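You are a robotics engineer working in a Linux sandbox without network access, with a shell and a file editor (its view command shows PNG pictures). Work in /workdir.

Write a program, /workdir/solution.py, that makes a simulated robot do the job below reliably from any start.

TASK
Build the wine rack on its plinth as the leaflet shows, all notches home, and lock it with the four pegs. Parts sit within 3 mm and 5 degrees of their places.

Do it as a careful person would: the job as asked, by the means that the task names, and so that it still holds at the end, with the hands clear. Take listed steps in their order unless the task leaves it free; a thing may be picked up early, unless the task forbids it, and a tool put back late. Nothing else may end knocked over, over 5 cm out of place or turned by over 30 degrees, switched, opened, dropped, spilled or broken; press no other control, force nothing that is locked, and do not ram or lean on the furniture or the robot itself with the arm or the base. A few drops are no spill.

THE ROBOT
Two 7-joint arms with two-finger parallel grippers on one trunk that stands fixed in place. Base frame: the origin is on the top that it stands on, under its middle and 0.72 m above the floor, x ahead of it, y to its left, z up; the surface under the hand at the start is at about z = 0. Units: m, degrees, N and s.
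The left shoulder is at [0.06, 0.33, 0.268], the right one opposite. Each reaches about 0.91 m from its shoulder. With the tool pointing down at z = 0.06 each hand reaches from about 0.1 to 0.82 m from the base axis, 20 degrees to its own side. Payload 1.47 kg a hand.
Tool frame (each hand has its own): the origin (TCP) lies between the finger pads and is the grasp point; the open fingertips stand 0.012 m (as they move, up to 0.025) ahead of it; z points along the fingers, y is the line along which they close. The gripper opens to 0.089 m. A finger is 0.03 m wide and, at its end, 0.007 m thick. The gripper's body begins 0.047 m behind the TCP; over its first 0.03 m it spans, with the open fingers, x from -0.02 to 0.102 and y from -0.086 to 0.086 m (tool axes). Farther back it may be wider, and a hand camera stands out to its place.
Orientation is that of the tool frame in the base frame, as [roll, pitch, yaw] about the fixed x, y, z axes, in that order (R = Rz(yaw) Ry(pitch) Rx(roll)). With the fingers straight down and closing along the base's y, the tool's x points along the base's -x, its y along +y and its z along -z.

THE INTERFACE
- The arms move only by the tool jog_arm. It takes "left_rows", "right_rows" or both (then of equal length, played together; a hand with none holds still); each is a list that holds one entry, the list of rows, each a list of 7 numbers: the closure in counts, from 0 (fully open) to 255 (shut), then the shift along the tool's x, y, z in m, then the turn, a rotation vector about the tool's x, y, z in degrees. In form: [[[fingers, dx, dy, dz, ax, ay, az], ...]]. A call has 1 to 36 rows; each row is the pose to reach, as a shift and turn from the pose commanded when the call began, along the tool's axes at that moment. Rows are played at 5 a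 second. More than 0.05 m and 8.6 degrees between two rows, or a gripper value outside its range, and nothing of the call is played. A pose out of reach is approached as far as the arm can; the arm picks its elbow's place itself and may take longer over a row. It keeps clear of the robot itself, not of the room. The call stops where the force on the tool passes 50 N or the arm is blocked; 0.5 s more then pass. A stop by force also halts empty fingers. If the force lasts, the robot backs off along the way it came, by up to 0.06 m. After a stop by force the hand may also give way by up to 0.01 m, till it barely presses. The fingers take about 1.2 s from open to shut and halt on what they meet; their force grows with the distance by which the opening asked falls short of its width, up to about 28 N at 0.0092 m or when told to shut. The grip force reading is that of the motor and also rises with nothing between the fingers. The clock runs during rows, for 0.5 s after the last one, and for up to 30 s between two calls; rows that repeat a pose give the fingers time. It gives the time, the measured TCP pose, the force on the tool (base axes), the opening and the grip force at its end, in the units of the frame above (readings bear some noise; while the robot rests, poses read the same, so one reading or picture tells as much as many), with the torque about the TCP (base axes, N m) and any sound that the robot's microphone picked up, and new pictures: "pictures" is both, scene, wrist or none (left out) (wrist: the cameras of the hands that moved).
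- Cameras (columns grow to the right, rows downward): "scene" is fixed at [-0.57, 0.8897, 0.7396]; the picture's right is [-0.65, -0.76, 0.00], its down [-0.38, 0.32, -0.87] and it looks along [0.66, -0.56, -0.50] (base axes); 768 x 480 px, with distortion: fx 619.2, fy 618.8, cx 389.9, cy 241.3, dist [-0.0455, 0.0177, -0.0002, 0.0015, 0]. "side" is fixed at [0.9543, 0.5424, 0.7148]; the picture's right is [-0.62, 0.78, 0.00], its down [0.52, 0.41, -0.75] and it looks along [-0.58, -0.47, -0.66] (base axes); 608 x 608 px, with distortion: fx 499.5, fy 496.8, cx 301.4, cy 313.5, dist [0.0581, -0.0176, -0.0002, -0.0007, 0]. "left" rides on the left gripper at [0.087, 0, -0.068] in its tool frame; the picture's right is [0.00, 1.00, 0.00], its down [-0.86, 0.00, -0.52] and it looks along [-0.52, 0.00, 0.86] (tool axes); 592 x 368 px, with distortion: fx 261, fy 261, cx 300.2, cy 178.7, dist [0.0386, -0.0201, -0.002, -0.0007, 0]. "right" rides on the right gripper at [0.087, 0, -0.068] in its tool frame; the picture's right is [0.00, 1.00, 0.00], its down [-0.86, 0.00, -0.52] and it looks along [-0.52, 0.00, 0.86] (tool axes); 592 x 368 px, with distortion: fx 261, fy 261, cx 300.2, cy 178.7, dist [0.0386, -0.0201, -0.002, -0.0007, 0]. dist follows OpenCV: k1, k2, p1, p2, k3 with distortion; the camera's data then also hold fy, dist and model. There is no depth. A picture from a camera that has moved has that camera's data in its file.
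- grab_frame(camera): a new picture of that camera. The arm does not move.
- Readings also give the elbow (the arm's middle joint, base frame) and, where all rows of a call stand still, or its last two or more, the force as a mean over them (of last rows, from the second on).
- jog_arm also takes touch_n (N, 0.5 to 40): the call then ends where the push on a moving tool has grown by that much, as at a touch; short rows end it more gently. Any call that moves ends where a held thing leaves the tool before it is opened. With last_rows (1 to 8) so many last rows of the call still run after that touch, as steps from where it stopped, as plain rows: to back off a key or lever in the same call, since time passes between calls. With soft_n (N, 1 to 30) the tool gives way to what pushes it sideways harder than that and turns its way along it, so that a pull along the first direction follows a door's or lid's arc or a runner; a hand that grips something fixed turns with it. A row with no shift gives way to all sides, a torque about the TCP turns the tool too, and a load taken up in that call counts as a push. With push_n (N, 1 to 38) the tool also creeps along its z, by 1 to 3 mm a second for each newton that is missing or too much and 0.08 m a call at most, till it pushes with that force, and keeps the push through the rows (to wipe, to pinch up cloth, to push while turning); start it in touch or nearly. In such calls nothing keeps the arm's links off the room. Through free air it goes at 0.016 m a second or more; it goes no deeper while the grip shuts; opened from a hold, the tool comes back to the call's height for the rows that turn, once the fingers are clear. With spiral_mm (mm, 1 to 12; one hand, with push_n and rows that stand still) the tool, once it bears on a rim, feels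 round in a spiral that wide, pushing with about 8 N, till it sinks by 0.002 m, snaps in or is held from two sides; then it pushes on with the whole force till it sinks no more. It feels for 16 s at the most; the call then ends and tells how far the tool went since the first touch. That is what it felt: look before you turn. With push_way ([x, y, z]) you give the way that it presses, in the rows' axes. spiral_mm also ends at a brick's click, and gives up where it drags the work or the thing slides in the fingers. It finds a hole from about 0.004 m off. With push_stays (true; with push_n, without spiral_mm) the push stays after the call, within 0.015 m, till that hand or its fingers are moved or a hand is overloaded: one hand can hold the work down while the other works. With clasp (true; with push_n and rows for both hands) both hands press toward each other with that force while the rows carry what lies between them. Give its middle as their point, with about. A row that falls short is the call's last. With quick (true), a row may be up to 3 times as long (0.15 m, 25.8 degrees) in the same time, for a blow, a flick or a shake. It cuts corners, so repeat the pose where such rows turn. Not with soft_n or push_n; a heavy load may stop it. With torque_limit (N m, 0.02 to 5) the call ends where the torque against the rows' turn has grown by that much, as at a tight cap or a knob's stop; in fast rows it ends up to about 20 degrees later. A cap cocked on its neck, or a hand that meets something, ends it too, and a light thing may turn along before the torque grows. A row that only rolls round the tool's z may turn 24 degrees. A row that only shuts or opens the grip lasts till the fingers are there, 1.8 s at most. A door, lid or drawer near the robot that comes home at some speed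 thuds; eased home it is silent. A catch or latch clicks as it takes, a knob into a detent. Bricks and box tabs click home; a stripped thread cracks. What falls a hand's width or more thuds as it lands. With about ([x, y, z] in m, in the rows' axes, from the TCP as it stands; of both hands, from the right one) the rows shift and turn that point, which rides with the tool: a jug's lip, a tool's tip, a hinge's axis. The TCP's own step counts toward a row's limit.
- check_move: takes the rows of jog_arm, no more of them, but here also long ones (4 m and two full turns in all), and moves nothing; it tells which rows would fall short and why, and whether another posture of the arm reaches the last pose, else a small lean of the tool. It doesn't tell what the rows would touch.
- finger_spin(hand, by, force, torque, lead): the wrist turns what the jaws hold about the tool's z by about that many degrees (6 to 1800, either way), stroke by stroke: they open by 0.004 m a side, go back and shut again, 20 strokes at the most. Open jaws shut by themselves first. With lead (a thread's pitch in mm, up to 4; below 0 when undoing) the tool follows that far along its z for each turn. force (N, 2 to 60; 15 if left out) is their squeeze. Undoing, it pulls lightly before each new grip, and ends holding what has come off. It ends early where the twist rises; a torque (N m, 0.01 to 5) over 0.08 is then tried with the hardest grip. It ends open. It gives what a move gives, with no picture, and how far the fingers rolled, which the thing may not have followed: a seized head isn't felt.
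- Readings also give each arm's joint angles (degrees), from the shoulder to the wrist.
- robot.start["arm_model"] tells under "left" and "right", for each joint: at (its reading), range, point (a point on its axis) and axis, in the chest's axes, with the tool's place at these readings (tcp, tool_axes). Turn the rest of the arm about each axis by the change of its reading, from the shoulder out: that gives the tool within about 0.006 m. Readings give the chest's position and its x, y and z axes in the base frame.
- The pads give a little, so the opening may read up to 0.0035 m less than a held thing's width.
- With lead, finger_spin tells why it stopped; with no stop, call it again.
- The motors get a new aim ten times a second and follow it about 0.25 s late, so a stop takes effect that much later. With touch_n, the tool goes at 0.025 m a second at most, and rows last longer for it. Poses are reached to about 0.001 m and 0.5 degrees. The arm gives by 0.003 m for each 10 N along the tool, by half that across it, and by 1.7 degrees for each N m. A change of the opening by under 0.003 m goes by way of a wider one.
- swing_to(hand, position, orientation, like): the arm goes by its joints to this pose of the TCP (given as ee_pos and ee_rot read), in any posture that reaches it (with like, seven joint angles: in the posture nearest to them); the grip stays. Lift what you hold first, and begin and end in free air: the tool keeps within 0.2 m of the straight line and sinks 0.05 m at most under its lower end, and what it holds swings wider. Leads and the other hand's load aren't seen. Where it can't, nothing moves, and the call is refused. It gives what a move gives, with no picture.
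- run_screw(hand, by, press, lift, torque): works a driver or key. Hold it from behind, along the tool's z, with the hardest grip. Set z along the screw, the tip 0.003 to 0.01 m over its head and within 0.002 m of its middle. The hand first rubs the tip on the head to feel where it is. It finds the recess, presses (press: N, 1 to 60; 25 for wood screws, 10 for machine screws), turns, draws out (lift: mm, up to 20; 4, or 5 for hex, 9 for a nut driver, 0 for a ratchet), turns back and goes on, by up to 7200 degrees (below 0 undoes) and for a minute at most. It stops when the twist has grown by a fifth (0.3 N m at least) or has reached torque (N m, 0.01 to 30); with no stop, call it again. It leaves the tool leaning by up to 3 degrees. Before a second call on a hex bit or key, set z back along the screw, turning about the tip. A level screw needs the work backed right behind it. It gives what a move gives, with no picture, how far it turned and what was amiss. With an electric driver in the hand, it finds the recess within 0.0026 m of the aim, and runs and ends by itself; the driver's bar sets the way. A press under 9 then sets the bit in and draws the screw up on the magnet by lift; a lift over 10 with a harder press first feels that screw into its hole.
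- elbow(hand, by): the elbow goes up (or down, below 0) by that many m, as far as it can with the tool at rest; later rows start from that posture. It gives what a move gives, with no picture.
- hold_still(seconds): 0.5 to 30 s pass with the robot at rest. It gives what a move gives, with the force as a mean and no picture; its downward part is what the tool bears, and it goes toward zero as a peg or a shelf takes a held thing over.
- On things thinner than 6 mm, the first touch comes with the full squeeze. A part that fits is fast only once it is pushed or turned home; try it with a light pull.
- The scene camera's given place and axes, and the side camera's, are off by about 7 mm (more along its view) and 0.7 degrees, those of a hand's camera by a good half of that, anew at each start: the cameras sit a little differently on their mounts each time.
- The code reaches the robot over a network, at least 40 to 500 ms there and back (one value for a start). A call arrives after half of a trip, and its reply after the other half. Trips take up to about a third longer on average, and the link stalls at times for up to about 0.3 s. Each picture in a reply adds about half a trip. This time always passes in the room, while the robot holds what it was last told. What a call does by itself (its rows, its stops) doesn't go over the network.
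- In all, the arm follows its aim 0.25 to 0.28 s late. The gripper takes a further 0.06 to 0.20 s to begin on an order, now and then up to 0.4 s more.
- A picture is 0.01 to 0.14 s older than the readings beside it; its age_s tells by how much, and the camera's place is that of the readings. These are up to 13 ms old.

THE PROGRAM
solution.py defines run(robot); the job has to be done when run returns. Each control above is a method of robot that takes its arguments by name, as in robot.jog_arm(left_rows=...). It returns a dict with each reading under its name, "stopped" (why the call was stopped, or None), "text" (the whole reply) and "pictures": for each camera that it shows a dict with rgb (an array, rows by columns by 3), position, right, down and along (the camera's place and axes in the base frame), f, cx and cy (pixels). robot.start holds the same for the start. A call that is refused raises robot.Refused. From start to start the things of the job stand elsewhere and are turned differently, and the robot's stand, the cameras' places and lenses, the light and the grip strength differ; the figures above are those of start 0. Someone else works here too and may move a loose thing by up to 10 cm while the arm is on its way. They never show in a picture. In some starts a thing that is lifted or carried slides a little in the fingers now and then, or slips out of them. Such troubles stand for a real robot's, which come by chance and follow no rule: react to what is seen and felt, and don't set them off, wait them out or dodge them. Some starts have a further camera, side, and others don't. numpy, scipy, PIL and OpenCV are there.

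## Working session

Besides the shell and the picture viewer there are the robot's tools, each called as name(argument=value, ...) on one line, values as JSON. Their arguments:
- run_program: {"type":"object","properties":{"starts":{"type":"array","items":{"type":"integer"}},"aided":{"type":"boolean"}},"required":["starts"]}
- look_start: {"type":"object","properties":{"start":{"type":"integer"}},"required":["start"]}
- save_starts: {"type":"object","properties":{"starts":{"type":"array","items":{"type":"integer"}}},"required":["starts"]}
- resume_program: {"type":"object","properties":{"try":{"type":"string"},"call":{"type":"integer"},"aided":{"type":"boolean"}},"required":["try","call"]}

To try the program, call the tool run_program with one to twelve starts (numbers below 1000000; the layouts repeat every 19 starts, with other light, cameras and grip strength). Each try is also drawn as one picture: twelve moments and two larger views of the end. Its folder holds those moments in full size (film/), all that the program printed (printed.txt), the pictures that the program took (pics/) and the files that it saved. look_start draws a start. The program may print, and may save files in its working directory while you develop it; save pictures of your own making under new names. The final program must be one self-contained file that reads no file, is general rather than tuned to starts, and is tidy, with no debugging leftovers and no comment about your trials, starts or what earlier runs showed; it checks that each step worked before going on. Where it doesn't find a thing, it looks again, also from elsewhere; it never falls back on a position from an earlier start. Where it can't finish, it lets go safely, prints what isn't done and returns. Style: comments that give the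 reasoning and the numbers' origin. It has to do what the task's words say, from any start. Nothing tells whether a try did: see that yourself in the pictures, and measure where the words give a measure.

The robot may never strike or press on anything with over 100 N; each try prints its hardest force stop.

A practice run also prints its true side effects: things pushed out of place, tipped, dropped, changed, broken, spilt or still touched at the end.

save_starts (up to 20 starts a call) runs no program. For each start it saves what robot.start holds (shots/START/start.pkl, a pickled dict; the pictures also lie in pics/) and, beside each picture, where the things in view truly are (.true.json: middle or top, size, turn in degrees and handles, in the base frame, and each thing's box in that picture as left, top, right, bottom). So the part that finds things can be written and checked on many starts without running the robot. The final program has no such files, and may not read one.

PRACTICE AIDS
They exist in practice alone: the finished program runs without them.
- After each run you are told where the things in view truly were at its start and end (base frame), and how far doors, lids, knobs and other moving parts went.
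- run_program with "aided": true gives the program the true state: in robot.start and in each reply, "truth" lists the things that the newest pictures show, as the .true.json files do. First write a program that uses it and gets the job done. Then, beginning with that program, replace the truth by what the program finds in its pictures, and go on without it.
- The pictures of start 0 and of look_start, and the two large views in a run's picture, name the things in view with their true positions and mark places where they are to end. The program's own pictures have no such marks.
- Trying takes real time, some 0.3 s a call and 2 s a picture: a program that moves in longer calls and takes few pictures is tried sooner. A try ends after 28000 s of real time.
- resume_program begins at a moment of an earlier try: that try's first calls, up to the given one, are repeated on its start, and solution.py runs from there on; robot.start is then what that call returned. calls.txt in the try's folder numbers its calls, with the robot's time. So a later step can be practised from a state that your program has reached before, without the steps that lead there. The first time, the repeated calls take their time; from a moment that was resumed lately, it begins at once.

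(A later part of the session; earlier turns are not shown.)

```bash
cd /workdir; cat src/50_sight.py src/55_find.py
```

```text
# ---------------------------------------------------------------- pictures

# Each material as a chain of (log R/G, log G/B, log G), from lit to shaded, less the same three for the table top.
# Taken against the table, they hold for any colour cast and exposure.
COLOURS = {
    "table": [(-0.04, -0.01, 0.4), (0, 0, 0), (0.01, 0.01, -0.45), (0.02, 0.05, -0.9), (0.03, 0.08, -1.4)],
    "yellow": [(-0.09, 0.14, 0.65), (-0.03, 0.22, 0.42), (0.07, 0.26, 0.2), (0.12, 0.30, -0.2), (0.15, 0.37, -0.5),
               (0.20, 0.45, -0.9), (0.26, 0.50, -1.4)],
    "red": [(0.30, 0.06, 0.05), (0.42, 0.16, -0.35), (0.52, 0.26, -0.9), (0.58, 0.34, -1.3), (0.67, 0.25, -1.9),
            (0.72, 0.12, -2.4)],
    "brown": [(0.09, -0.05, -0.55), (0.17, 0.02, -0.85), (0.25, 0.12, -1.2), (0.32, 0.22, -1.6), (0.30, 0.12, -2.3)],
    "grey": [(-0.22, -0.24, -0.3), (-0.20, -0.22, -0.8), (-0.15, -0.17, -1.3), (-0.06, -0.08, -2.0)],
    "white": [(-0.20, -0.22, 0.75), (-0.14, -0.14, 0.45), (-0.12, -0.10, 0.0)],
    "green": [(-0.46, -0.04, 0.1), (-0.50, 0.10, -0.6), (-0.45, 0.10, -1.3), (-0.19, 0.15, -0.9), (-0.19, 0.15, -0.4)],
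}
TONE_LOW, TONE_STEP, TONE_COUNT = np.array([-0.7, -0.45, -2.8]), np.array([0.025, 0.025, 0.15]), (64, 48, 26)


def colour_tables():
    """For each material, how likely each cell of the tone space is to show it."""
    spread = np.array([0.035, 0.04, 0.22])
    cells = (np.indices(TONE_COUNT).reshape(3, -1).T * TONE_STEP + TONE_LOW) / spread
    far = []
    for chain in COLOURS.values():
        chain, least = np.array(chain) / spread, np.inf
        for a, b in zip(chain, chain[1:]):
            along = np.clip((cells - a) @ (b - a) / ((b - a) @ (b - a)), 0, 1)
            least = np.minimum(least, np.linalg.norm(cells - a - along[:, None] * (b - a), axis=1))
        far.append(least)
    likely = np.exp(-1.5 * np.array(far))
    return dict(zip(COLOURS, (likely / (likely.sum(0) + math.exp(-9))).astype(np.float32)))


COLOUR_TABLES = colour_tables()
# Brightness and two differences of hue. These count double at an edge, since shadows make none.
OPPOSED = np.array([(1 / 3, 1 / 3, 1 / 3), (0.82, -0.82, 0), (0.47, 0.47, -0.94)], np.float32).T


def tones(rgb):
    r, g, b = np.moveaxis(np.log(rgb.astype(np.float32) + 6), -1, 0)  # 6 counts tame the grain in the dark
    return np.stack([r - g, g - b, g], -1)


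def sample(image, pixels):
    """The image's values at pixel positions of any array shape."""
    flat_pixels = pixels.reshape(-1, 2).astype(np.float32)
    padded = np.zeros((-(-len(flat_pixels) // 512) * 512 or 512, 2), np.float32)
    padded[:len(flat_pixels)] = flat_pixels
    values = cv2.remap(image, padded.reshape(-1, 512, 2), None, cv2.INTER_LINEAR)
    return values.reshape(len(padded), -1)[:len(flat_pixels)].reshape(pixels.shape[:-1] + image.shape[2:])


def box_corners(boxes):
    return np.stack([boxes[:, (0, 1, 2), pick] for pick in itertools.product((0, 1), repeat=3)], 1)


class Camera:
    """What is learnt about a hand's camera: its given place on the hand, how far it is off that, the table's tone."""

    def __init__(self):
        self.given, self.error, self.known, self.table = [], np.eye(4), False, None

    @property
    def mount(self):
        """The tool's reading is noisier than the camera's, so their relation is averaged over all pictures."""
        first = self.given[0]
        return first @ twist(np.mean([untwist(inverse(first) @ t) for t in self.given], 0))

    def learn_table(self, views):
        """The table's tone is the commonest one near that of pale wood under warm light."""
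        found = np.vstack([tones(view.smooth[:230:4, ::4] / 256).reshape(-1, 3) for view in views])
        found = found[found[:, 2] > 3.9]
        centre = np.array([0.23, 0.29])
        for window in (0.14, 0.11, 0.08, 0.06, 0.05, 0.04, 0.04):
            near = np.linalg.norm(found[:, :2] - centre, axis=1) < window
            if near.sum() > 50:
                centre = np.median(found[near, :2], axis=0)
                self.table = np.median(found[near], axis=0)
        if self.table is None:
            raise Trouble("no table top in the pictures")


class View:
    """A picture from a hand's camera, with a mask for the robot's own parts in it."""

    def __init__(self, picture, camera, tool, gap, balls):
        self.camera = camera
        self.given = pose(picture["position"], np.array([picture[k] for k in ("right", "down", "along")]).T)
        camera.given.append(inverse(tool) @ self.given)
        self.tool = self.given @ inverse(camera.mount)
        self.focal = np.array([picture["f"], picture.get("fy", picture["f"])])
        self.centre, self.dist = np.array([picture["cx"], picture["cy"]]), picture.get("dist", [0] * 5)
        self.smooth = cv2.GaussianBlur(picture["rgb"].astype(np.uint16) * 256, (0, 0), 0.7)
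        self._cells = None
        self.clear = np.zeros(self.smooth.shape[:2], np.uint8)
        self.clear[2:-2, 2:-2] = 1
        self.blot_boxes(self.clear, self.tool, finger_boxes(gap), 0.0015 if camera.known else 0.006)
        pixels, depth = self.project(balls[:, :3])
        for pixel, along, ball in zip(pixels, depth, balls):
            if along > ball[3] and pixel[0] > -1e4:  # toward the picture's edge a ball is drawn out to an ellipse
                stretch = np.linalg.norm(ball[:3] - self.eye) / along
                radius = (ball[3] + 0.004) * self.focal[0] / along * stretch ** 0.7
                cv2.circle(self.clear, tuple(int(v) for v in pixel), int(radius), 0, -1)

    @property
    def pose(self):
        return self.given @ self.camera.error

    @property
    def eye(self):
        return self.pose[:3, 3]

    def project(self, points, where=None):
        """Pixels and depths of points (in the frame of `where`, if given); behind the camera, far off the picture."""
        local = apply(inverse(self.pose) if where is None else inverse(self.pose) @ where, points)
        depth = local[..., 2]
        x, y = local[..., 0] / np.maximum(depth, 1e-3), local[..., 1] / np.maximum(depth, 1e-3)
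        k1, k2, p1, p2, k3 = self.dist
        r2 = np.minimum(x * x + y * y, 2.2)  # the lens model holds no farther than the picture's corners
        bend = 1 + r2 * (k1 + r2 * (k2 + r2 * k3))
        pixels = np.stack([x * bend + 2 * p1 * x * y + p2 * (r2 + 2 * x * x),
                           y * bend + p1 * (r2 + 2 * y * y) + 2 * p2 * x * y], -1) * self.focal + self.centre
        pixels[depth < 0.01] = -1e5
        return pixels, depth

    def blot_boxes(self, mask, where, boxes, margin):
        """Clears the mask where boxes show."""
        pixels, depth = self.project(box_corners(boxes + (-margin, margin)), where)
        for corners, front in zip(pixels, depth > 0.01):
            if front.sum() > 2:
                cv2.fillConvexPoly(mask, cv2.convexHull(np.clip(corners[front], -5000, 5000).round().astype(np.int32)), 0)

    def mask_without(self, bodies, margin):
        mask = self.clear.copy()
        for body in bodies:
            self.blot_boxes(mask, body.pose, body.shape.boxes, margin)
        return mask

    def colour(self, name, pixels=None):
        """How likely the given pixels, or all, are to show a material."""
        if self._cells is None:
            cells = np.round((tones(self.smooth / 256) - self.camera.table - TONE_LOW) / TONE_STEP).astype(np.int32)
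            self._cells = np.ravel_multi_index(np.moveaxis(cells, -1, 0), TONE_COUNT, mode="clip").astype(np.int32)
        if pixels is None:
            return COLOUR_TABLES[name].take(self._cells)
        column, row = np.moveaxis(pixels + 0.5, -1, 0).astype(np.int32)
        return COLOUR_TABLES[name].take(self._cells.take(row * self._cells.shape[1] + column, mode="clip"))

    def lit(self, name):
        """The same, weighted toward the bright top faces, which alone lie at one height in all pictures."""
        top = {"yellow": 0.35, "red": -0.3, "brown": -0.7}.get(name)
        if top is None:
            return self.colour(name)
        green = self.smooth[..., 1].astype(np.float32) / 256 + 6
        return self.colour(name) * np.minimum(green / math.exp(self.camera.table[2] + top), 1.1)


# ---------------------------------------------------------------- fitting shapes to the edges in pictures

def crosses(eye, points, boxes):
    """Whether the line from an eye to each point (n, 3) goes through each box (m, 3, 2), as (m, n).

    Eye and points may also be given once for each box."""
    enter, leave = 0.0, 1.0
    for axis in range(3):
        start = np.reshape(eye[..., axis], (-1, 1))
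        scale = 1 / (points[..., axis] - start + 1e-12)
        a, b = (boxes[:, axis, :1] - start) * scale, (boxes[:, axis, 1:] - start) * scale
        enter, leave = np.maximum(enter, np.minimum(a, b)), np.minimum(leave, np.maximum(a, b))
    return enter < leave


def in_sight(view, body, points, bodies):
    """Which points on a body the view shows: inside its mask and behind nothing."""
    seen = sample(view.clear, view.project(points, body.pose)[0]) > 0
    if seen.any():
        blockers = [body] + [b for b in bodies if b is not body]
        poses = np.array([b.pose for b in blockers])
        ends = apply(body.pose, points[seen])
        line = np.vstack([view.eye, ends + 0.002 * unit(view.eye - ends)])  # stops short of the body's own skin
        local = (line - poses[:, None, :3, 3]) @ poses[:, :3, :3]
        near = crosses(local[:, 0], local[:, 1:], np.array([b.shape.bounds for b in blockers]))
        hidden = np.zeros(len(ends), bool)
        for i in np.flatnonzero(near.any(1)):
            boxes = blockers[i].shape.boxes + np.array([0.0004, -0.0004]) * (i == 0)
            hidden[near[i]] |= crosses(local[i, 0], local[i, 1:][near[i]], boxes).any(0)
        seen[seen] = ~hidden
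    return seen


class Outline:
    """The edges of one body that one view should show, and what the picture shows across them."""

    def __init__(self, view, body, bodies, leader=None):
        self.view, self.body, self.leader = view, body, leader or body
        eye = apply(inverse(body.pose), view.eye)
        marks = body.shape.marks_from(eye)
        facing = (unit(eye - marks[:, :3])[:, None] * marks[:, 6:].reshape(-1, 2, 3)).sum(2)
        keep = ~((facing > 0) & (facing < 0.12)).any(1)  # the two edges of a face seen that flat blur into one
        keep[keep] = in_sight(view, body, marks[keep, :3], bodies)
        self.marks, facing = marks[keep], facing[keep]
        self.crease = (facing > 0).all(1)
        normals = self.marks[:, 6:].reshape(-1, 2, 3)
        rise = normals @ body.pose[2, :3]
        # The face that counts is the one in sight, or of two the upper one, which is the brighter.
        first = np.where(self.crease, rise[:, 0] >= rise[:, 1], facing[:, 0] > 0)[:, None]
        face, rest = np.where(first, normals[:, 0], normals[:, 1]), np.where(first, normals[:, 1], normals[:, 0])
        self.off_face = unit(rest - face * (rest * face).sum(1, keepdims=True))
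        self.shaded = self.crease & (abs(rise[:, 0] - rise[:, 1]) > 0.6)

    def measure(self, reach):
        """Looks `reach` pixels to both sides of each mark and keeps the three best edges there."""
        view, where, points = self.view, self.body.pose, self.marks[:, :3]
        pixels, ahead, outside = view.project(np.array([points, points + 1e-4 * self.marks[:, 3:6],
                                                        points + 1e-4 * self.off_face]), where)[0]
        normal = unit((ahead - pixels)[:, ::-1] * (1, -1))
        normal *= np.where(((outside - pixels) * normal).sum(1) < 0, -1, 1)[:, None]
        steps = np.arange(-2 * reach - 4, 2 * reach + 5) / 2
        across = pixels[:, None] + steps[:, None] * normal[:, None]
        rgb = sample(view.smooth, across).astype(np.float32)
        slope = (rgb[:, 4:-2] - rgb[:, 2:-4]) / (rgb[..., 1].mean(1)[:, None, None] + 20 * 256) @ OPPOSED
        strength = np.sqrt(np.einsum("nsc,nsc->ns", slope, slope))
        left, middle, right = strength[:, :-2], strength[:, 1:-1], strength[:, 2:]
        offsets = steps[4:-4] + 0.25 * np.clip((right - left) / np.maximum(2 * middle - left - right, 1e-6), -1, 1)
        own, clear = view.colour(self.body.shape.colour, across), sample(view.clear, across) > 0
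        inner, outer = own[:, :-8], own[:, 8:]
        fitting = np.where(self.crease[:, None], np.minimum(inner, outer), inner * (1 - 0.5 * outer))
        weights = (middle >= left) & (middle > right) & clear[:, :-8] & clear[:, 8:]
        weights = weights * middle ** 2 / (middle ** 2 + 0.06 ** 2) * (0.15 + 0.85 * fitting)
        weights *= np.where(self.shaded[:, None] & (slope[:, 1:-1, 0] > 0), 0.2, 1)
        best = np.argsort(-weights, axis=1)[:, :3]
        self.offsets, self.weights = np.take_along_axis(offsets, best, 1), np.take_along_axis(weights, best, 1)
        # How each mark moves along its normal with a twist of the body that leads it, and with one of the camera.
        relation, points = inverse(view.pose) @ self.leader.pose, apply(inverse(self.leader.pose) @ where, points)
        local = apply(relation, points)
        pull = np.c_[normal, -(normal * local[:, :2]).sum(1) / local[:, 2]] * view.focal[0] / local[:, 2:]
        on_body = pull @ relation[:3, :3]
        self.rows = np.c_[on_body, np.cross(points, on_body), -pull, -np.cross(local, pull)]

    def wanted(self, motion, blur):
        """How far each mark should move after a motion of body and camera, and how sure that is."""
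        share = self.weights * np.exp(-0.5 * ((self.offsets - (self.rows @ motion)[:, None]) / blur) ** 2)
        total = share.sum(1)
        return (share * self.offsets).sum(1) / (total + 1e-9), total / (total + 0.15)


def play(along, across, up, roll, pitch, yaw):
    """How far a pose may be off, in mm and degrees about its own axes, as weights for a fit."""
    return 1 / np.r_[np.array([along, across, up]) / 1000, np.radians([roll, pitch, yaw])] ** 2


def fit(priors, views, bodies, reach=6, cameras=False):
    """Moves bodies, and with `cameras` the cameras' mounts too, till their edges lie on those in the views.

    `priors` gives each body a pose that it is drawn to and the weights of that pull. Marks take all edges within
    reach into account at first and then ever fewer. Returns for each body the share of its marks that found an
    edge, and their number."""
    free = list(priors) + list({view.camera: None for view in views})
    pulls = list(priors.values()) + [(np.eye(4), play(4, 4, 4, 0.4, 0.4, 0.4))] * (len(free) - len(priors))
    size = 6 * len(free) if cameras else 6 * len(priors)
    members = [(b, b) for b in priors] + [(b, b.base) for b in bodies if b.base in priors]
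    outlines = []
    for stage, near in enumerate((reach, max(3, reach // 2), 3)):
        if stage < 2:
            outlines = [o for o in (Outline(v, b, bodies, leader) for b, leader in members for v in views) if len(o.marks) > 3]
        slots = [np.r_[np.arange(6) + 6 * free.index(o.leader), np.arange(6) + 6 * free.index(o.view.camera)] for o in outlines]
        for outline in outlines:
            outline.measure(near)
        now = [thing.pose if thing in priors else thing.error for thing in free]
        off = np.concatenate([untwist(inverse(t) @ home) for t, (home, _) in zip(now, pulls)])
        weights = np.concatenate([w for _, w in pulls])
        motion = np.zeros(6 * len(free))
        for blur in np.geomspace(0.6 * near if stage < 2 else 1.0, 0.8 if stage < 2 else 0.6, 7 if stage < 2 else 3):
            normal, target = np.diag(weights), weights * off
            for outline, slot in zip(outlines, slots):
                wanted, sure = outline.wanted(motion[slot], blur)
                weighted = outline.rows.T * sure / (1 + blur ** 2)
                normal[np.ix_(slot, slot)] += weighted @ outline.rows
                target[slot] += weighted @ wanted
            motion[:size] = np.linalg.solve(normal[:size, :size], target[:size])
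        for thing, step in zip(free, motion.reshape(-1, 6)):
            if thing in priors:
                thing.pose = thing.pose @ twist(step)
            else:
                thing.error = thing.error @ twist(step)
    found = {body: [] for body in priors}
    for outline, slot in zip(outlines, slots):
        found[outline.leader].extend(outline.wanted(motion[slot], 0.7)[1])
    return {body: (float(np.mean(sure)) if sure else 0.0, len(sure)) for body, sure in found.items()}


# ---------------------------------------------------------------- finding things from scratch

class Map:
    """Level slices through a box of the room, on which the pictures are laid and averaged.

    What really lies at a slice's height falls on the same place in all pictures; all else is smeared."""

    UNSEEN = 0.3

    def __init__(self, frame, half, cell):
        self.cell, self.shape = cell, tuple(8 * math.ceil(h / cell / 4) for h in half[::-1])
        self.frame = frame @ shift(*((1 - np.array(self.shape[::-1])) * cell / 2))
        rows, columns = np.indices(np.array(self.shape) // 8 + 2) * 8 - 4.5
        self.coarse = np.stack([columns * cell, rows * cell, 0 * rows], -1)

    def slice(self, views, images, masks, z, unseen=UNSEEN):
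        total, count = np.full(self.shape, 0.3 * unseen, np.float32), np.full(self.shape, 0.3, np.float32)
        for view, image, mask in zip(views, images, masks):
            pixels = view.project(self.coarse + z * Z, self.frame)[0].astype(np.float32)
            pixels = np.ascontiguousarray(cv2.resize(pixels, None, fx=8, fy=8)[8:-8, 8:-8])
            seen = cv2.remap(mask, pixels, None, cv2.INTER_NEAREST)
            total += seen * cv2.remap(image, pixels, None, cv2.INTER_LINEAR)
            count += seen
        return total / count

    def place(self, row, column, yaw=0.0):
        return self.frame @ flat(column * self.cell, row * self.cell, 0, yaw)


def rim_probes(shape, stance, cell):
    """Pairs of points just inside and outside a thing's rim as seen from above, at the height of its top there."""
    if shape is LEAFLET:  # its rim is that of the slanted board
        rim = [(s * 0.2115, h, s, 0) for s in (-1, 1) for h in np.linspace(0.02, 0.285, 10)]
        rim += [(x, 0.1525 + s * 0.1525, 0, s) for s in (-1, 1) for x in np.linspace(-0.19, 0.19, 12)]
        points, outward = np.moveaxis(np.reshape(rim, (-1, 2, 2)) @ np.array([X, LEAFLET_UP]), 1, 0)
        return points - 0.012 * outward, points + 0.018 * outward
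    corners = apply(stance, box_corners(shape.boxes))
    lows, highs = corners.min(1), corners.max(1)
    low, high = lows.min(0)[:2], highs.max(0)[:2]
    inner, outer = [], []
    for axis, side in itertools.product((0, 1), (-1, 1)):
        length = (high - low)[1 - axis]
        for along in np.linspace(-1, 1, round(math.sqrt(length / 0.0004))) * (length / 2 - 1.6 * cell):
            point, out = (low + high) / 2, side * np.eye(2)[axis]
            point[1 - axis] += along
            point += out * ((high - low) / 2 - 1.6 * cell)
            under = ((lows[:, :2] <= point) & (point <= highs[:, :2])).all(1)
            if under.any():
                inner.append((*point, highs[under, 2].max()))
                outer.append((*(point + out * 3.8 * cell), highs[under, 2].max()))
    return np.array(inner), np.array(outer)


def candidates(shape, views, frame, half, known, stance=np.eye(4), count=12):
    """The likeliest poses of a thing within a rectangle, best first, with their scores (1 would be perfect)."""
    cell = {LEAFLET: 0.006, PLINTH: 0.005, **{holder: 0.004 for holder in HOLDERS}}.get(shape, 0.0025)
    inner, outer = rim_probes(shape, stance, cell)
    middle = apply(stance, shape.middle) * (1, 1, 0)
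    probes = np.vstack([inner, outer]) - middle
    span = np.linalg.norm(probes[:, :2], axis=1).max()
    area = Map(frame, np.array(half) + span + 2 * cell, cell)
    raised = 0.003 * (shape in LAYERS)  # a part stands on the table or 6 mm higher, in a holder
    heights, level = np.unique(np.round((probes[:, 2] + raised) / (3 * cell)) * 3 * cell, return_inverse=True)
    images, masks = [v.lit(shape.colour) for v in views], [v.mask_without(known, 0.001) for v in views]
    volume = np.array([area.slice(views, images, masks, z) for z in heights])
    likely = volume[np.unique(level[:len(inner)])].max(0) > (0.25 if shape in HOLDERS else 0.35)
    border = math.ceil(span / cell) + 1
    rows, columns = np.array(np.nonzero(likely[border:-border, border:-border])) + border
    starts, values = rows * area.shape[1] + columns, volume.ravel()
    best, best_yaw = np.zeros(len(rows)), np.zeros(len(rows))
    for yaw in np.arange(0, 360 if shape is LEAFLET or stance[2, 2] < 0.5 else 180, math.degrees(2.4 * cell / span)):
        steps = np.round(apply(turn(Z, yaw), probes)[:, :2] / cell).astype(int)
        steps = (level * area.shape[0] + steps[:, 1]) * area.shape[1] + steps[:, 0]
        hopeful = np.flatnonzero(values.take(starts[:, None] + steps[:len(inner):6]).mean(1) > 0.3)
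        found = values.take(starts[hopeful, None] + steps)
        score = found[:, :len(inner)].mean(1) - found[:, len(inner):].mean(1)
        better = hopeful[score > best[hopeful]]
        best[better], best_yaw[better] = score[score > best[hopeful]], yaw
    out = []
    while len(out) < count and len(best) and best.max() > 0.15:
        i = best.argmax()
        where = area.place(rows[i], columns[i], best_yaw[i])
        out.append((shift(z=raised) @ where @ shift(*-middle) @ stance, best[i]))
        local = apply(turn(Z, -best_yaw[i]), np.c_[columns - columns[i], rows - rows[i], 0 * rows] * cell)
        best[(abs(local[:, :2]) < abs(probes[:, :2]).max(0)).all(1)] = 0
    return out


def find_bench(views):
    """The rectangle that holds the most table top and the least green or floor, turned so that green lies where
    the partition and the wall are."""
    area = Map(shift(0.45, 0, 0), (1.4, 1.4), 0.01)
    masks = [v.clear for v in views]
    green = area.slice(views, [v.colour("green") for v in views], masks, 0, 0)
    top = area.slice(views, [sum(v.colour(c) for c in ("table", "yellow", "red")) for v in views], masks, 0, 0)
    size, best = area.shape[0], (0, None)
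    for yaw in range(0, 180, 2):
        turned = cv2.getRotationMatrix2D(((size - 1) / 2,) * 2, yaw, 1)
        sums = cv2.blur(cv2.warpAffine(top - 3 * green, turned, (size, size)), (131, 79))  # half the floor is pale
        _, score, _, at = cv2.minMaxLoc(sums)
        if score > best[0]:
            column, row = cv2.invertAffineTransform(turned) @ (*at, 1)
            best = score, area.place(row, column, yaw)
    if best[0] < 0.25:
        return None
    beyond = np.array([(x, 0.44, 0) for x in np.linspace(-0.6, 0.6, 25)] + [(0.72, y, 0) for y in np.linspace(-0.35, 0.35, 15)])
    return max((best[1], best[1] @ turn(Z, 180)),
               key=lambda t: sample(green, apply(inverse(area.frame) @ t, beyond)[:, :2] / area.cell).mean())


def peg_candidates(views, frame, half, known):
    """Pegs may lie, lean or stand, so a head is sought first, as a yellow ball, and then the shaft's way from it."""
    area = Map(frame, np.array(half) + 0.02, 0.0025)
    images, masks = [v.colour("yellow") for v in views], [v.mask_without(known, 0.002) for v in views]
    heights = np.arange(0.009, 0.056, 0.007)
    radius = np.hypot(*np.mgrid[-7:8, -7:8]) * area.cell
    disc, ring = radius < 0.0075, (radius > 0.0125) & (radius < 0.0175)
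    kernel = (disc / disc.sum() - ring / ring.sum()).astype(np.float32)
    heads = np.array([cv2.filter2D(area.slice(views, images, masks, z, 0.1), -1, kernel) for z in heights])
    score = heads.max(0)
    peaks = np.argwhere((score > 0.25) & (score == cv2.dilate(score, np.ones((9, 9)))))
    ways = np.array([(math.cos(a) * math.cos(b), math.sin(a) * math.cos(b), math.sin(b))
                     for b in np.radians(np.arange(-88, 30, 8)) for a in np.arange(0, 6.28, 0.12 / math.cos(b))])
    out = []
    for row, column in sorted(peaks, key=lambda at: -score[tuple(at)])[:12]:
        head = apply(area.place(row, column), heights[heads[:, row, column].argmax()] * Z)
        shafts = head + ways[:, None] * np.linspace(0.014, 0.042, 8)[:, None]
        total, count = 0.0, 0.3
        for view, image, mask in zip(views, images, masks):
            pixels = view.project(shafts)[0]
            seen = sample(mask, pixels)
            total, count = total + seen * sample(image, pixels), count + seen
        merit = (total / count).mean(1) - 10 * np.maximum(0.001 - shafts[:, -1, 2], 0)  # no tip under the table
        way = ways[merit.argmax()]
        across = unit(np.cross(Z, way))
        where = pose(head + 0.0065 * way, np.c_[across, np.cross(-way, across), -way])
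        out.append((where, min(merit.max(), score[row, column])))
    return sorted(out, key=lambda item: -item[1])
```

```bash
cd /workdir; cat src/60_watch.py dev/x_common.py dev/x_survey.py dev/tr.py dev/build.sh dev/sheet.py dumptruth.py
```

```text
# ---------------------------------------------------------------- looking about

FLAT = play(15, 15, 0.2, 0.1, 0.1, 5)  # a thing that lies flat on the table
PROPPED = play(10, 10, 3, 1.5, 2.5, 4)  # a part, which may rest on a holder with one end
ANYHOW = play(5, 5, 5, 15, 15, 1)
KIT = {LEAFLET: 1, PLINTH: 1, PANEL: 4, RAIL: 6, RUNNER: 2, BAR: 2, BLOCK: 1, **dict.fromkeys(HOLDERS, 1), PEG: 4}


def freedom(shape):
    return ANYHOW if shape is PEG else PROPPED if shape in LAYERS else FLAT


class Watcher(Mover):
    """Takes pictures with the hands' cameras and keeps the list of bodies true to them."""

    def __init__(self, robot):
        super().__init__(robot)
        self.cameras = {h: Camera() for h in HANDS}
        self.views = []  # those taken since a thing was last moved
        self.bench = None

    def all(self, shape):
        return [body for body in self.bodies if body.shape is shape]

    def look(self, hand):
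        picture = self.robot.grab_frame(camera=hand)["pictures"][hand]
        behind_wrist = (self.arm_balls[hand][1] < 4).sum()
        balls = np.vstack([self.fixed, self.balls_now(other(hand)), self.balls_now(hand)[:behind_wrist]])
        self.views.append(View(picture, self.cameras[hand], self.tool(hand), self.gap(hand), balls))
        return self.views[-1]

    def viewpoints(self, hand, point, distance, roll, tilts, skip):
        """Postures with a free sight on a point, which then lies 10 degrees over the picture's middle, clear of
        the fingers. `roll` turns the picture; at zero its top is away from the shoulder."""
        mount, arm = self.cameras[hand].mount, self.arms[hand]
        lean = math.degrees(math.asin(-mount[0, 2])) - 10
        outward = math.degrees(math.atan2(*(point - arm.shoulder)[1::-1]))
        for tilt in tilts:
            for bearing, more in itertools.product((0, 50, -50, 100, -100) if tilt else (0,), (0, 40, -40, 80, -80, 180)):
                slant = turn(Z, outward + bearing) @ turn(Y, -tilt) @ turn(Z, roll + more - bearing)
                tool = slant @ DOWN @ turn(Y, lean)
                eye = point + distance * slant[:3, 2]
                tool[:3, 3] = eye - tool[:3, :3] @ mount[:3, 3]
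                q = arm.posture(tool)
                if q is None or abs(q[4]) > 100 or self.clearance(hand, q, load=self.held[hand])[0] < 0.025:
                    continue
                line = np.linspace(eye, point, 16)[:-2]
                gaps = [body.distance(line).min() for body in self.bodies if body.shape.colour and body not in skip]
                if min(*gaps, between_balls(line[None], np.zeros(len(line)), self.fixed)[0]) > 0.008:
                    yield q, np.c_[line[::4], np.linspace(0.05, 0.4 * distance, 4)]

    def look_at(self, point, distance, roll=0, tilts=(0, 20, 35, 50), hands=None, skip=()):
        """A view of a point from about that far, by the nearer hand if it can; None if there is no way."""
        for hand in hands or sorted(HANDS, key=lambda h: np.linalg.norm(point - self.arms[h].shoulder)):
            for q, sight in itertools.islice(self.viewpoints(hand, point, distance, roll, tilts, skip), 3):
                try:
                    self.go(hand, q, sight=sight)
                except Trouble:
                    continue
                return self.look(hand)
        return None

    # ---- the first survey

    def find_room(self):
        """Finds the bench, and with it the wall. Till then the hands only rise and turn where they are."""
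        for hand in HANDS:
            self.line(hand, shift(z=max(0.42 - self.aim[hand][2, 3], 0.01)) @ self.aim[hand], gap=OPEN, pace=0.04)
        for lean in (0, -25):  # the second round looks farther out
            for hand in HANDS:
                centre, arm = self.aim[hand][:3, 3], self.arms[hand]
                postures = [arm.posture(flat(*centre, yaw) @ DOWN @ turn(Y, lean), self.joints(hand)) for yaw in (180, 90, -90, 0)]
                postures = sorted((q for q in postures if q is not None), key=lambda q: q[6] * -np.sign(self.joints(hand)[6]))
                for q in postures:
                    if self.clearance(hand, self.steps(self.joints(hand), q), idle=True).min() > 0.01:
                        self._swing(hand, self.joints(hand), q)
                        self.look(hand)
            for camera in self.cameras.values():
                camera.learn_table([view for view in self.views if view.camera is camera] or self.views)
            where = find_bench(self.views)
            if where is not None:
                self.bench = Body(BENCH, where)
                fit({self.bench: (where, FLAT)}, self.views, [], 12)
                self.bodies.append(self.bench)
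                return
        raise Trouble("the bench was not found")

    def scan(self, number):
        """Pictures of the whole bench from about 0.42 m; each round takes them from other places and sides."""
        step = (0, 0.08, -0.08)[number % 3]
        spots = [apply(self.bench.pose, (x + step, y * (-1) ** i + step / 2, 0))
                 for i, x in enumerate((-0.46, -0.16, 0.14, 0.44)) for y in (-0.19, 0.13)]
        for i, spot in enumerate(spots):
            self.look_at(spot, 0.44, (60, -60, 150)[(i + number) % (3 if number else 2)])

    def adopt(self, shape, views, frame, half, stances=(np.eye(4),)):
        """Adds the things of a kind that are still missing, as far as the views show them within a rectangle."""
        known = [b for b in self.lying_about() if b.shape not in HOLDERS and not (shape is PEG and b.shape is BLOCK)]
        if shape is PEG:
            found = peg_candidates(views, frame, half, known)
        else:
            found = [c for stance in stances for c in candidates(shape, views, frame, half, known, stance, KIT[shape] + 2)]
        # Real things score 0.45 or more and 0.6 of their marks find an edge; holders are dark and mostly covered.
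        least_score, least_share = (0.2, 0.35) if shape in HOLDERS + (LEAFLET,) else (0.35, 0.52 if shape is PEG else 0.45)
        for where, score in sorted(found, key=lambda c: -c[1]):
            if len(self.all(shape)) >= KIT[shape] or score < least_score:
                break
            body = Body(shape, where)
            if self.overlaps(body):
                continue
            first = shape is PLINTH and not any(camera.known for camera in self.cameras.values())
            share, count = fit({body: (where, freedom(shape))}, views, known, 10 if KIT[shape] == 1 else 5, first)[body]
            self.note("found", body, score, share, count)
            if share > least_share and count >= 30 and not self.overlaps(body):
                self.bodies.append(body)

    def note(self, *what):
        pass

    def overlaps(self, body):
        """Whether the core of a body lies inside one that it could be mistaken for."""
        core = apply(body.pose, body.shape.balls()[:, :3] if body.shape in LAYERS + (PEG,) else body.shape.boxes.mean(2))
        return any(b.distance(core).min() < (0 if b.shape is PEG else -0.002) for b in self.lying_about()
                   if b is not body and (b.shape.colour == "grey") == (body.shape.colour == "grey"))

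    def lying_about(self):
        """The things on the bench that are in neither hand."""
        return [b for b in self.bodies if b.shape in KIT and not any(h and h[0] is b for h in self.held.values())]

    def settle(self, views):
        """Fits all things and both cameras' mounts together."""
        seen = [b for b in self.bodies if b.shape.colour]
        priors = {b: (flat(*b.pose[:2, 3], 0, yaw_of(b.pose)) if freedom(b.shape) is FLAT else b.pose, freedom(b.shape)) for b in seen}
        return fit(priors, views, seen, 5, cameras=True)

    def survey(self):
        """Finds every thing of the job. Till then the arms keep above the tallest there could be."""
        unseen = Body(Shape("unseen", None, [], [(0.215, 2, -2, 2, -1, 0.275), (-2, 2, -2, 2, -1, 0.12)]), np.eye(4))
        self.bodies.append(unseen)
        self.find_room()
        for number in range(3):
            self.scan(number)
            for shape, count in KIT.items():
                if len(self.all(shape)) < count:
                    self.adopt(shape, self.views, self.bench.pose, (0.65, 0.39))
                    if shape in (PLINTH, BLOCK) and self.all(PLINTH):
                        self.settle(self.views)
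            missing = [shape.name for shape, count in KIT.items() if len(self.all(shape)) < count and shape.colour != "grey"]
            if not missing:
                break
        if not self.all(LEAFLET) or not self.all(PLINTH):
            raise Trouble("not found: " + ", ".join(missing))
        self.bodies.remove(unseen)
        # The mounts' turn and shift can only be told apart with near pictures too, taken from opposite sides.
        plinth = self.all(PLINTH)[0]
        for hand in HANDS:
            ends = [apply(plinth.pose, (s * 0.12, 0, PLINTH_TOP)) for s in (-1, 1)]
            end = min(ends, key=lambda point: np.linalg.norm(point - self.arms[hand].shoulder))
            for roll, tilts in ((80, (0, 20, 35, 50)), (-100, (0, 20, 35, 50)), (180, (35, 50))):
                self.look_at(end, 0.21, roll, tilts, [hand])
        self.settle(self.views)
        for camera in self.cameras.values():
            camera.known = True

import pickle,time,os,traceback
def desc(T):
    e=Rotation.from_matrix(T[:3,:3]).as_euler('xyz',degrees=True); return '(%.1f %.1f %.1f | %.2f %.2f %.2f)'%(*T[:3,3]*1000,*e)
LOG=open('log.txt','w',buffering=1)
def fmt(x):
    if isinstance(x,np.ndarray): return desc(x) if x.shape==(4,4) else np.array2string(x,precision=4,suppress_small=True)
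    if isinstance(x,(float,np.floating)): return '%.3f'%x
    if isinstance(x,(tuple,list)): return '['+' '.join(fmt(a) for a in x)+']'
    return str(x)
class Counted:
    def __init__(s,r,n=0):
        s.r=r; s.n=n; s.Refused=r.Refused; s.start=dict(r.start)
        if 'arm_model' not in s.start: s.start['arm_model']=pickle.load(open('/workdir/shots/0/start.pkl','rb'))['arm_model']
    def __getattr__(s,name):
        if name.startswith('__'): raise AttributeError(name)
        f=getattr(s.r,name)
        def call(**kw):
            s.n+=1; return f(**kw)
        return call
def note(self,*w): LOG.write('%6.1f #%d %s\n'%(self.last['clock'],self.robot.n,' '.join(fmt(x) for x in w)))
Watcher.note=note
_trouble=Trouble.__init__
def _tinit(self,*a): LOG.write('       TROUBLE %s\n'%a); _trouble(self,*a)
Trouble.__init__=_tinit
os.makedirs('views',exist_ok=True)
_look=Watcher.look
def look(self,hand):
    v=_look(self,hand); v.n=self.robot.n; v.hand=hand
    d={k:x for k,x in v.__dict__.items() if k not in('camera','smooth','_cells','clear')}; d['clear']=np.packbits(v.clear)
    c=v.camera; d['cam']=(c.error,c.table,c.mount); d['bodies']=[(b.shape.name,b.pose) for b in self.bodies if b.shape.colour]
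    d['held']={h:x and (self.bodies.index(x[0]),x[1]) for h,x in self.held.items()}
    pickle.dump(d,open('views/%03d.pkl'%v.n,'wb')); return v
Watcher.look=look
def run(robot):
    w=Watcher(Counted(robot)); t=time.process_time()
    try: w.survey()
    except Trouble as e: print('TROUBLE',e)
    for b in w.bodies: w.note(b.shape.name,b.pose)
    w.note([c.error for c in w.cameras.values()])
    print(len(w.bodies),len(w.views),w.last['clock'],round(time.process_time()-t))
    pickle.dump([(b.shape.name,b.pose) for b in w.bodies],open('bodies.pkl','wb'))
# dev: truth bodies and logs
import json,glob,pickle,sys,numpy as np
sys.path.insert(0,'/workdir/dev')
import k
from k import *
SH={'dark top bar':BAR,'notched runner':RUNNER,'rack plinth':PLINTH,'scalloped rail':RAIL,'side panel':PANEL}
def things(s):
    seen={}
    for f in glob.glob(f'/workdir/shots/{s%19}/pics/*.true.json'):
        for t in json.load(open(f))['things']: seen[(t['name'],tuple(t['centre']))]=t
    return list(seen.values())
def truth(s):
    tr=things(s); out=[]
    for t in tr:
        if t['name'] in SH:
            sh=SH[t['name']]; c=t['centre']; out.append(Body(sh,flat(c[0],c[1],c[2]-t['size'][2]/2,t['yaw'])))
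    p=np.array([t['centre'] for t in tr if t['name']=='side panel']).mean(0); famB=[t['yaw'] for t in tr if t['name']=='side panel'][0]!=0
    T=flat(p[0],p[1],0,180*famB)@shift(-0.469,0.365,0)
    out+=[Body(BENCH,T@flat(0.336,-0.05,0,-90)),Body(LEAFLET,T@flat(0.526,0.3335,0,-90)),Body(BLOCK,T@flat(0.213,-0.05,0,90)),
      Body(HOLDERS[0],T@flat(0.329,0.34,0,0)),Body(HOLDERS[1],T@flat(0.279,-0.365,0,0)),Body(HOLDERS[2],T@flat(0.469,-0.365,0,90))]
    return out
class Fake:
    Refused=RuntimeError
    def __init__(s,start): s.start=start
def mover(s,cls=None): return (cls or Mover)(Fake(pickle.load(open(f'/workdir/shots/{s%19}/start.pkl','rb'))))
def load(s,files=None):
    m=mover(s); cams={h:Camera() for h in HANDS}; views=[]
    for f in files or [f'/workdir/runs/006_start{s}/log.pkl']:
      for l in pickle.load(open(f,'rb')):
        h,r,p=l[:3]; m.last=r; n=len(m.arm_balls[h][1])
        v=View(p,cams[h],m.tool(h),m.gap(h),np.vstack([m.fixed,m.balls_now(other(h)),m.balls_now(h)[:n-6]])); v.hand=h; v.tag=l[3] if len(l)>3 else ''; v.rgb=p['rgb']; views.append(v)
    for h in HANDS:
        vs=[v for v in views if v.hand==h]
        if vs: cams[h].learn_table(vs)
    return m,cams,views
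def show(v,bodies,sc=2,allb=None,mask=True):
    im=cv2.resize(v.rgb[...,::-1] if hasattr(v,'rgb') else (v.smooth>>8).astype(np.uint8)[...,::-1],None,fx=sc,fy=sc,interpolation=cv2.INTER_CUBIC)
    if mask:
        cs=cv2.findContours(cv2.resize(v.clear,None,fx=sc,fy=sc,interpolation=0),cv2.RETR_LIST,cv2.CHAIN_APPROX_NONE)[0]; cv2.drawContours(im,cs,-1,(255,100,0),1)
    for b in bodies:
        o=Outline(v,b,allb or bodies)
        if len(o.marks)<1: continue
        o.measure(3); w,sure=o.wanted(np.zeros(12),0.7)
        for p,s_ in zip(v.project(o.marks[:,:3],b.pose)[0],sure):
            cv2.circle(im,tuple(int(x) for x in ((p+0.5)*sc-0.5)*16),12 if sc<3 else 20,(0,255,0) if s_>0.5 else (255,0,255),-1,cv2.LINE_AA,4)
    return im
def sheet(ims,cols,out='/workdir/v/a.png'):
    h=max(i.shape[0] for i in ims); w=max(i.shape[1] for i in ims)
    ims=[cv2.copyMakeBorder(i,0,h-i.shape[0],0,w-i.shape[1],0) for i in ims]
    while len(ims)%cols: ims.append(ims[0]*0)
    cv2.imwrite(out,np.vstack([np.hstack(ims[k:k+cols]) for k in range(0,len(ims),cols)]))
def desc(T):
    e=Rotation.from_matrix(T[:3,:3]).as_euler('xyz',degrees=True); return '(%.1f %.1f %.1f | %.2f %.2f %.2f)'%(*T[:3,3]*1000,*e)
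def orth(v,T,ur,vr,s=4,grid=10,gain=1.0,gam=1.0):
    U,V=np.meshgrid(np.arange(ur[0],ur[1],1/s),np.arange(vr[1],vr[0],-1/s))
    q=v.project(np.stack([U,V,0*U],-1)/1000,T)[0].astype(np.float32)
    im=cv2.remap((v.rgb if hasattr(v,'rgb') else (v.smooth>>8).astype(np.uint8))[...,::-1].copy(),q[...,0],q[...,1],cv2.INTER_CUBIC)
    im=np.clip(255*(im/255.*gain)**gam,0,255).astype(np.uint8); ov=im.copy()
    for a in range(int(np.ceil(ur[0]/grid))*grid,ur[1],grid):
        x=int(round((a-ur[0])*s));cv2.line(ov,(x,0),(x,9999),(255,255,0),1);cv2.putText(im,str(a),(x+2,10),0,0.35,(255,255,255),1)
    for a in range(int(np.ceil(vr[0]/grid))*grid,vr[1],grid):
        y=int(round((vr[1]-a)*s));cv2.line(ov,(0,y),(9999,y),(255,255,0),1);cv2.putText(im,str(a),(2,y-2),0,0.35,(255,255,255),1)
    return cv2.addWeighted(im,0.8,ov,0.2,0)
def load0():
    m,cams,views=load(0,['runs/006_start0/log.pkl','runs/003_start0/log.pkl','runs/004_start0/log.pkl']); B=truth(0)
    P,E=pickle.load(open('/workdir/dev/fit0.pkl','rb'))
    for b,(n,T) in zip(B,P): b.pose=T
    for h in HANDS: cams[h].error=E[h]
    return m,cams,views,B
def edge_errors(pairs,shapes,far=0.3):
    # pairs: (view, bodies)
    acc={}
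    for v,B in pairs:
        for b in B:
            if b.shape not in shapes: continue
            o=Outline(v,b,B)
            if len(o.marks)<4: continue
            o.measure(3); w,sure=o.wanted(np.zeros(12),1.5)
            for mk,r,wi,si in zip(o.marks,o.rows,w,sure):
                if np.linalg.norm(apply(b.pose,mk[:3])-v.eye)>far or si<0.4: continue
                p=mk[:3].copy(); d=mk[3:6]; sg=np.where(p<0,-1,1); sg[2]=1
                p=p*sg; d=d*sg; ax=np.argmax(abs(d))
                key=(b.shape.name,'xyz'[ax] if abs(d[ax])>0.999 else 'o',*[(int(round(p[i]*1e3)) if i!=ax else -1) if abs(d[ax])>0.999 else int(round(p[i]*100))*10 for i in range(3)])
                acc.setdefault(key,[]).append(np.r_[r[:3]*sg/1000,wi])
    for key in sorted(acc):
        A=np.array(acc[key])
        if len(A)<12: continue
        N=A[:,:3].T@A[:,:3]+np.eye(3)*0.02*len(A); x=np.linalg.solve(N,A[:,:3].T@A[:,3])
        print(key,len(A),x.round(2),'rms %.2f'%np.std(A[:,3]-A[:,:3]@x))
#!/bin/bash
# build.sh extra.py -> solution.py = src/*.py + extra ; dev/k.py = src only
cd /workdir; cat src/[0-8]*.py > dev/k.py; cat dev/k.py "$@" > solution.py
import cv2,sys,numpy as np
# sheet.py out cols scale files...
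out,cols,sc=sys.argv[1],int(sys.argv[2]),float(sys.argv[3])
ims=[]
for f in sys.argv[4:]:
    i=cv2.imread(f); i=cv2.resize(i,None,fx=sc,fy=sc,interpolation=cv2.INTER_CUBIC if sc>1 else cv2.INTER_AREA)
    cv2.putText(i,f.split('/')[-1][:-4],(4,14),0,0.5,(0,255,255),1); ims.append(i)
h=max(i.shape[0] for i in ims); w=max(i.shape[1] for i in ims)
ims=[cv2.copyMakeBorder(i,0,h-i.shape[0],0,w-i.shape[1],0) for i in ims]
while len(ims)%cols: ims.append(ims[0]*0)
cv2.imwrite(out,np.vstack([np.hstack(ims[k:k+cols]) for k in range(0,len(ims),cols)]))
import json,glob,sys
for s in range(19):
    seen={}
    for f in glob.glob(f'shots/{s}/pics/*.true.json'):
        d=json.load(open(f))
        for k in d:
            if k not in('time_s','things'): print(k,d[k])
        for t in d['things']:
            seen[(t['name'],tuple(t['centre']))]=t
    print('---',s, [f.split('_')[-1][:-4] for f in glob.glob(f'shots/{s}/pics/*.png')])
    by={}
    for (n,c),t in sorted(seen.items()):
        by.setdefault((n,tuple(t['size'])),[]).append(f"({c[0]*1000:.0f},{c[1]*1000:.0f},{c[2]*1000:.0f},y{t['yaw']:.0f}"+(f",t{t['tilt']}" if t['tilt'] else '')+')'+(str({k:v for k,v in t.items() if k not in ('name','centre','size','yaw','tilt','foot_top_z','box')}) if len(t)>7 else ''))
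    for k,v in by.items(): print(' ',k[0],[round(x*1000) for x in k[1]],' '.join(v))
```

```bash
cd /workdir; dev/build.sh dev/x_common.py dev/x_survey.py; python -c "import ast;ast.parse(open('solution.py').read())"
```

```text
(no output)
```

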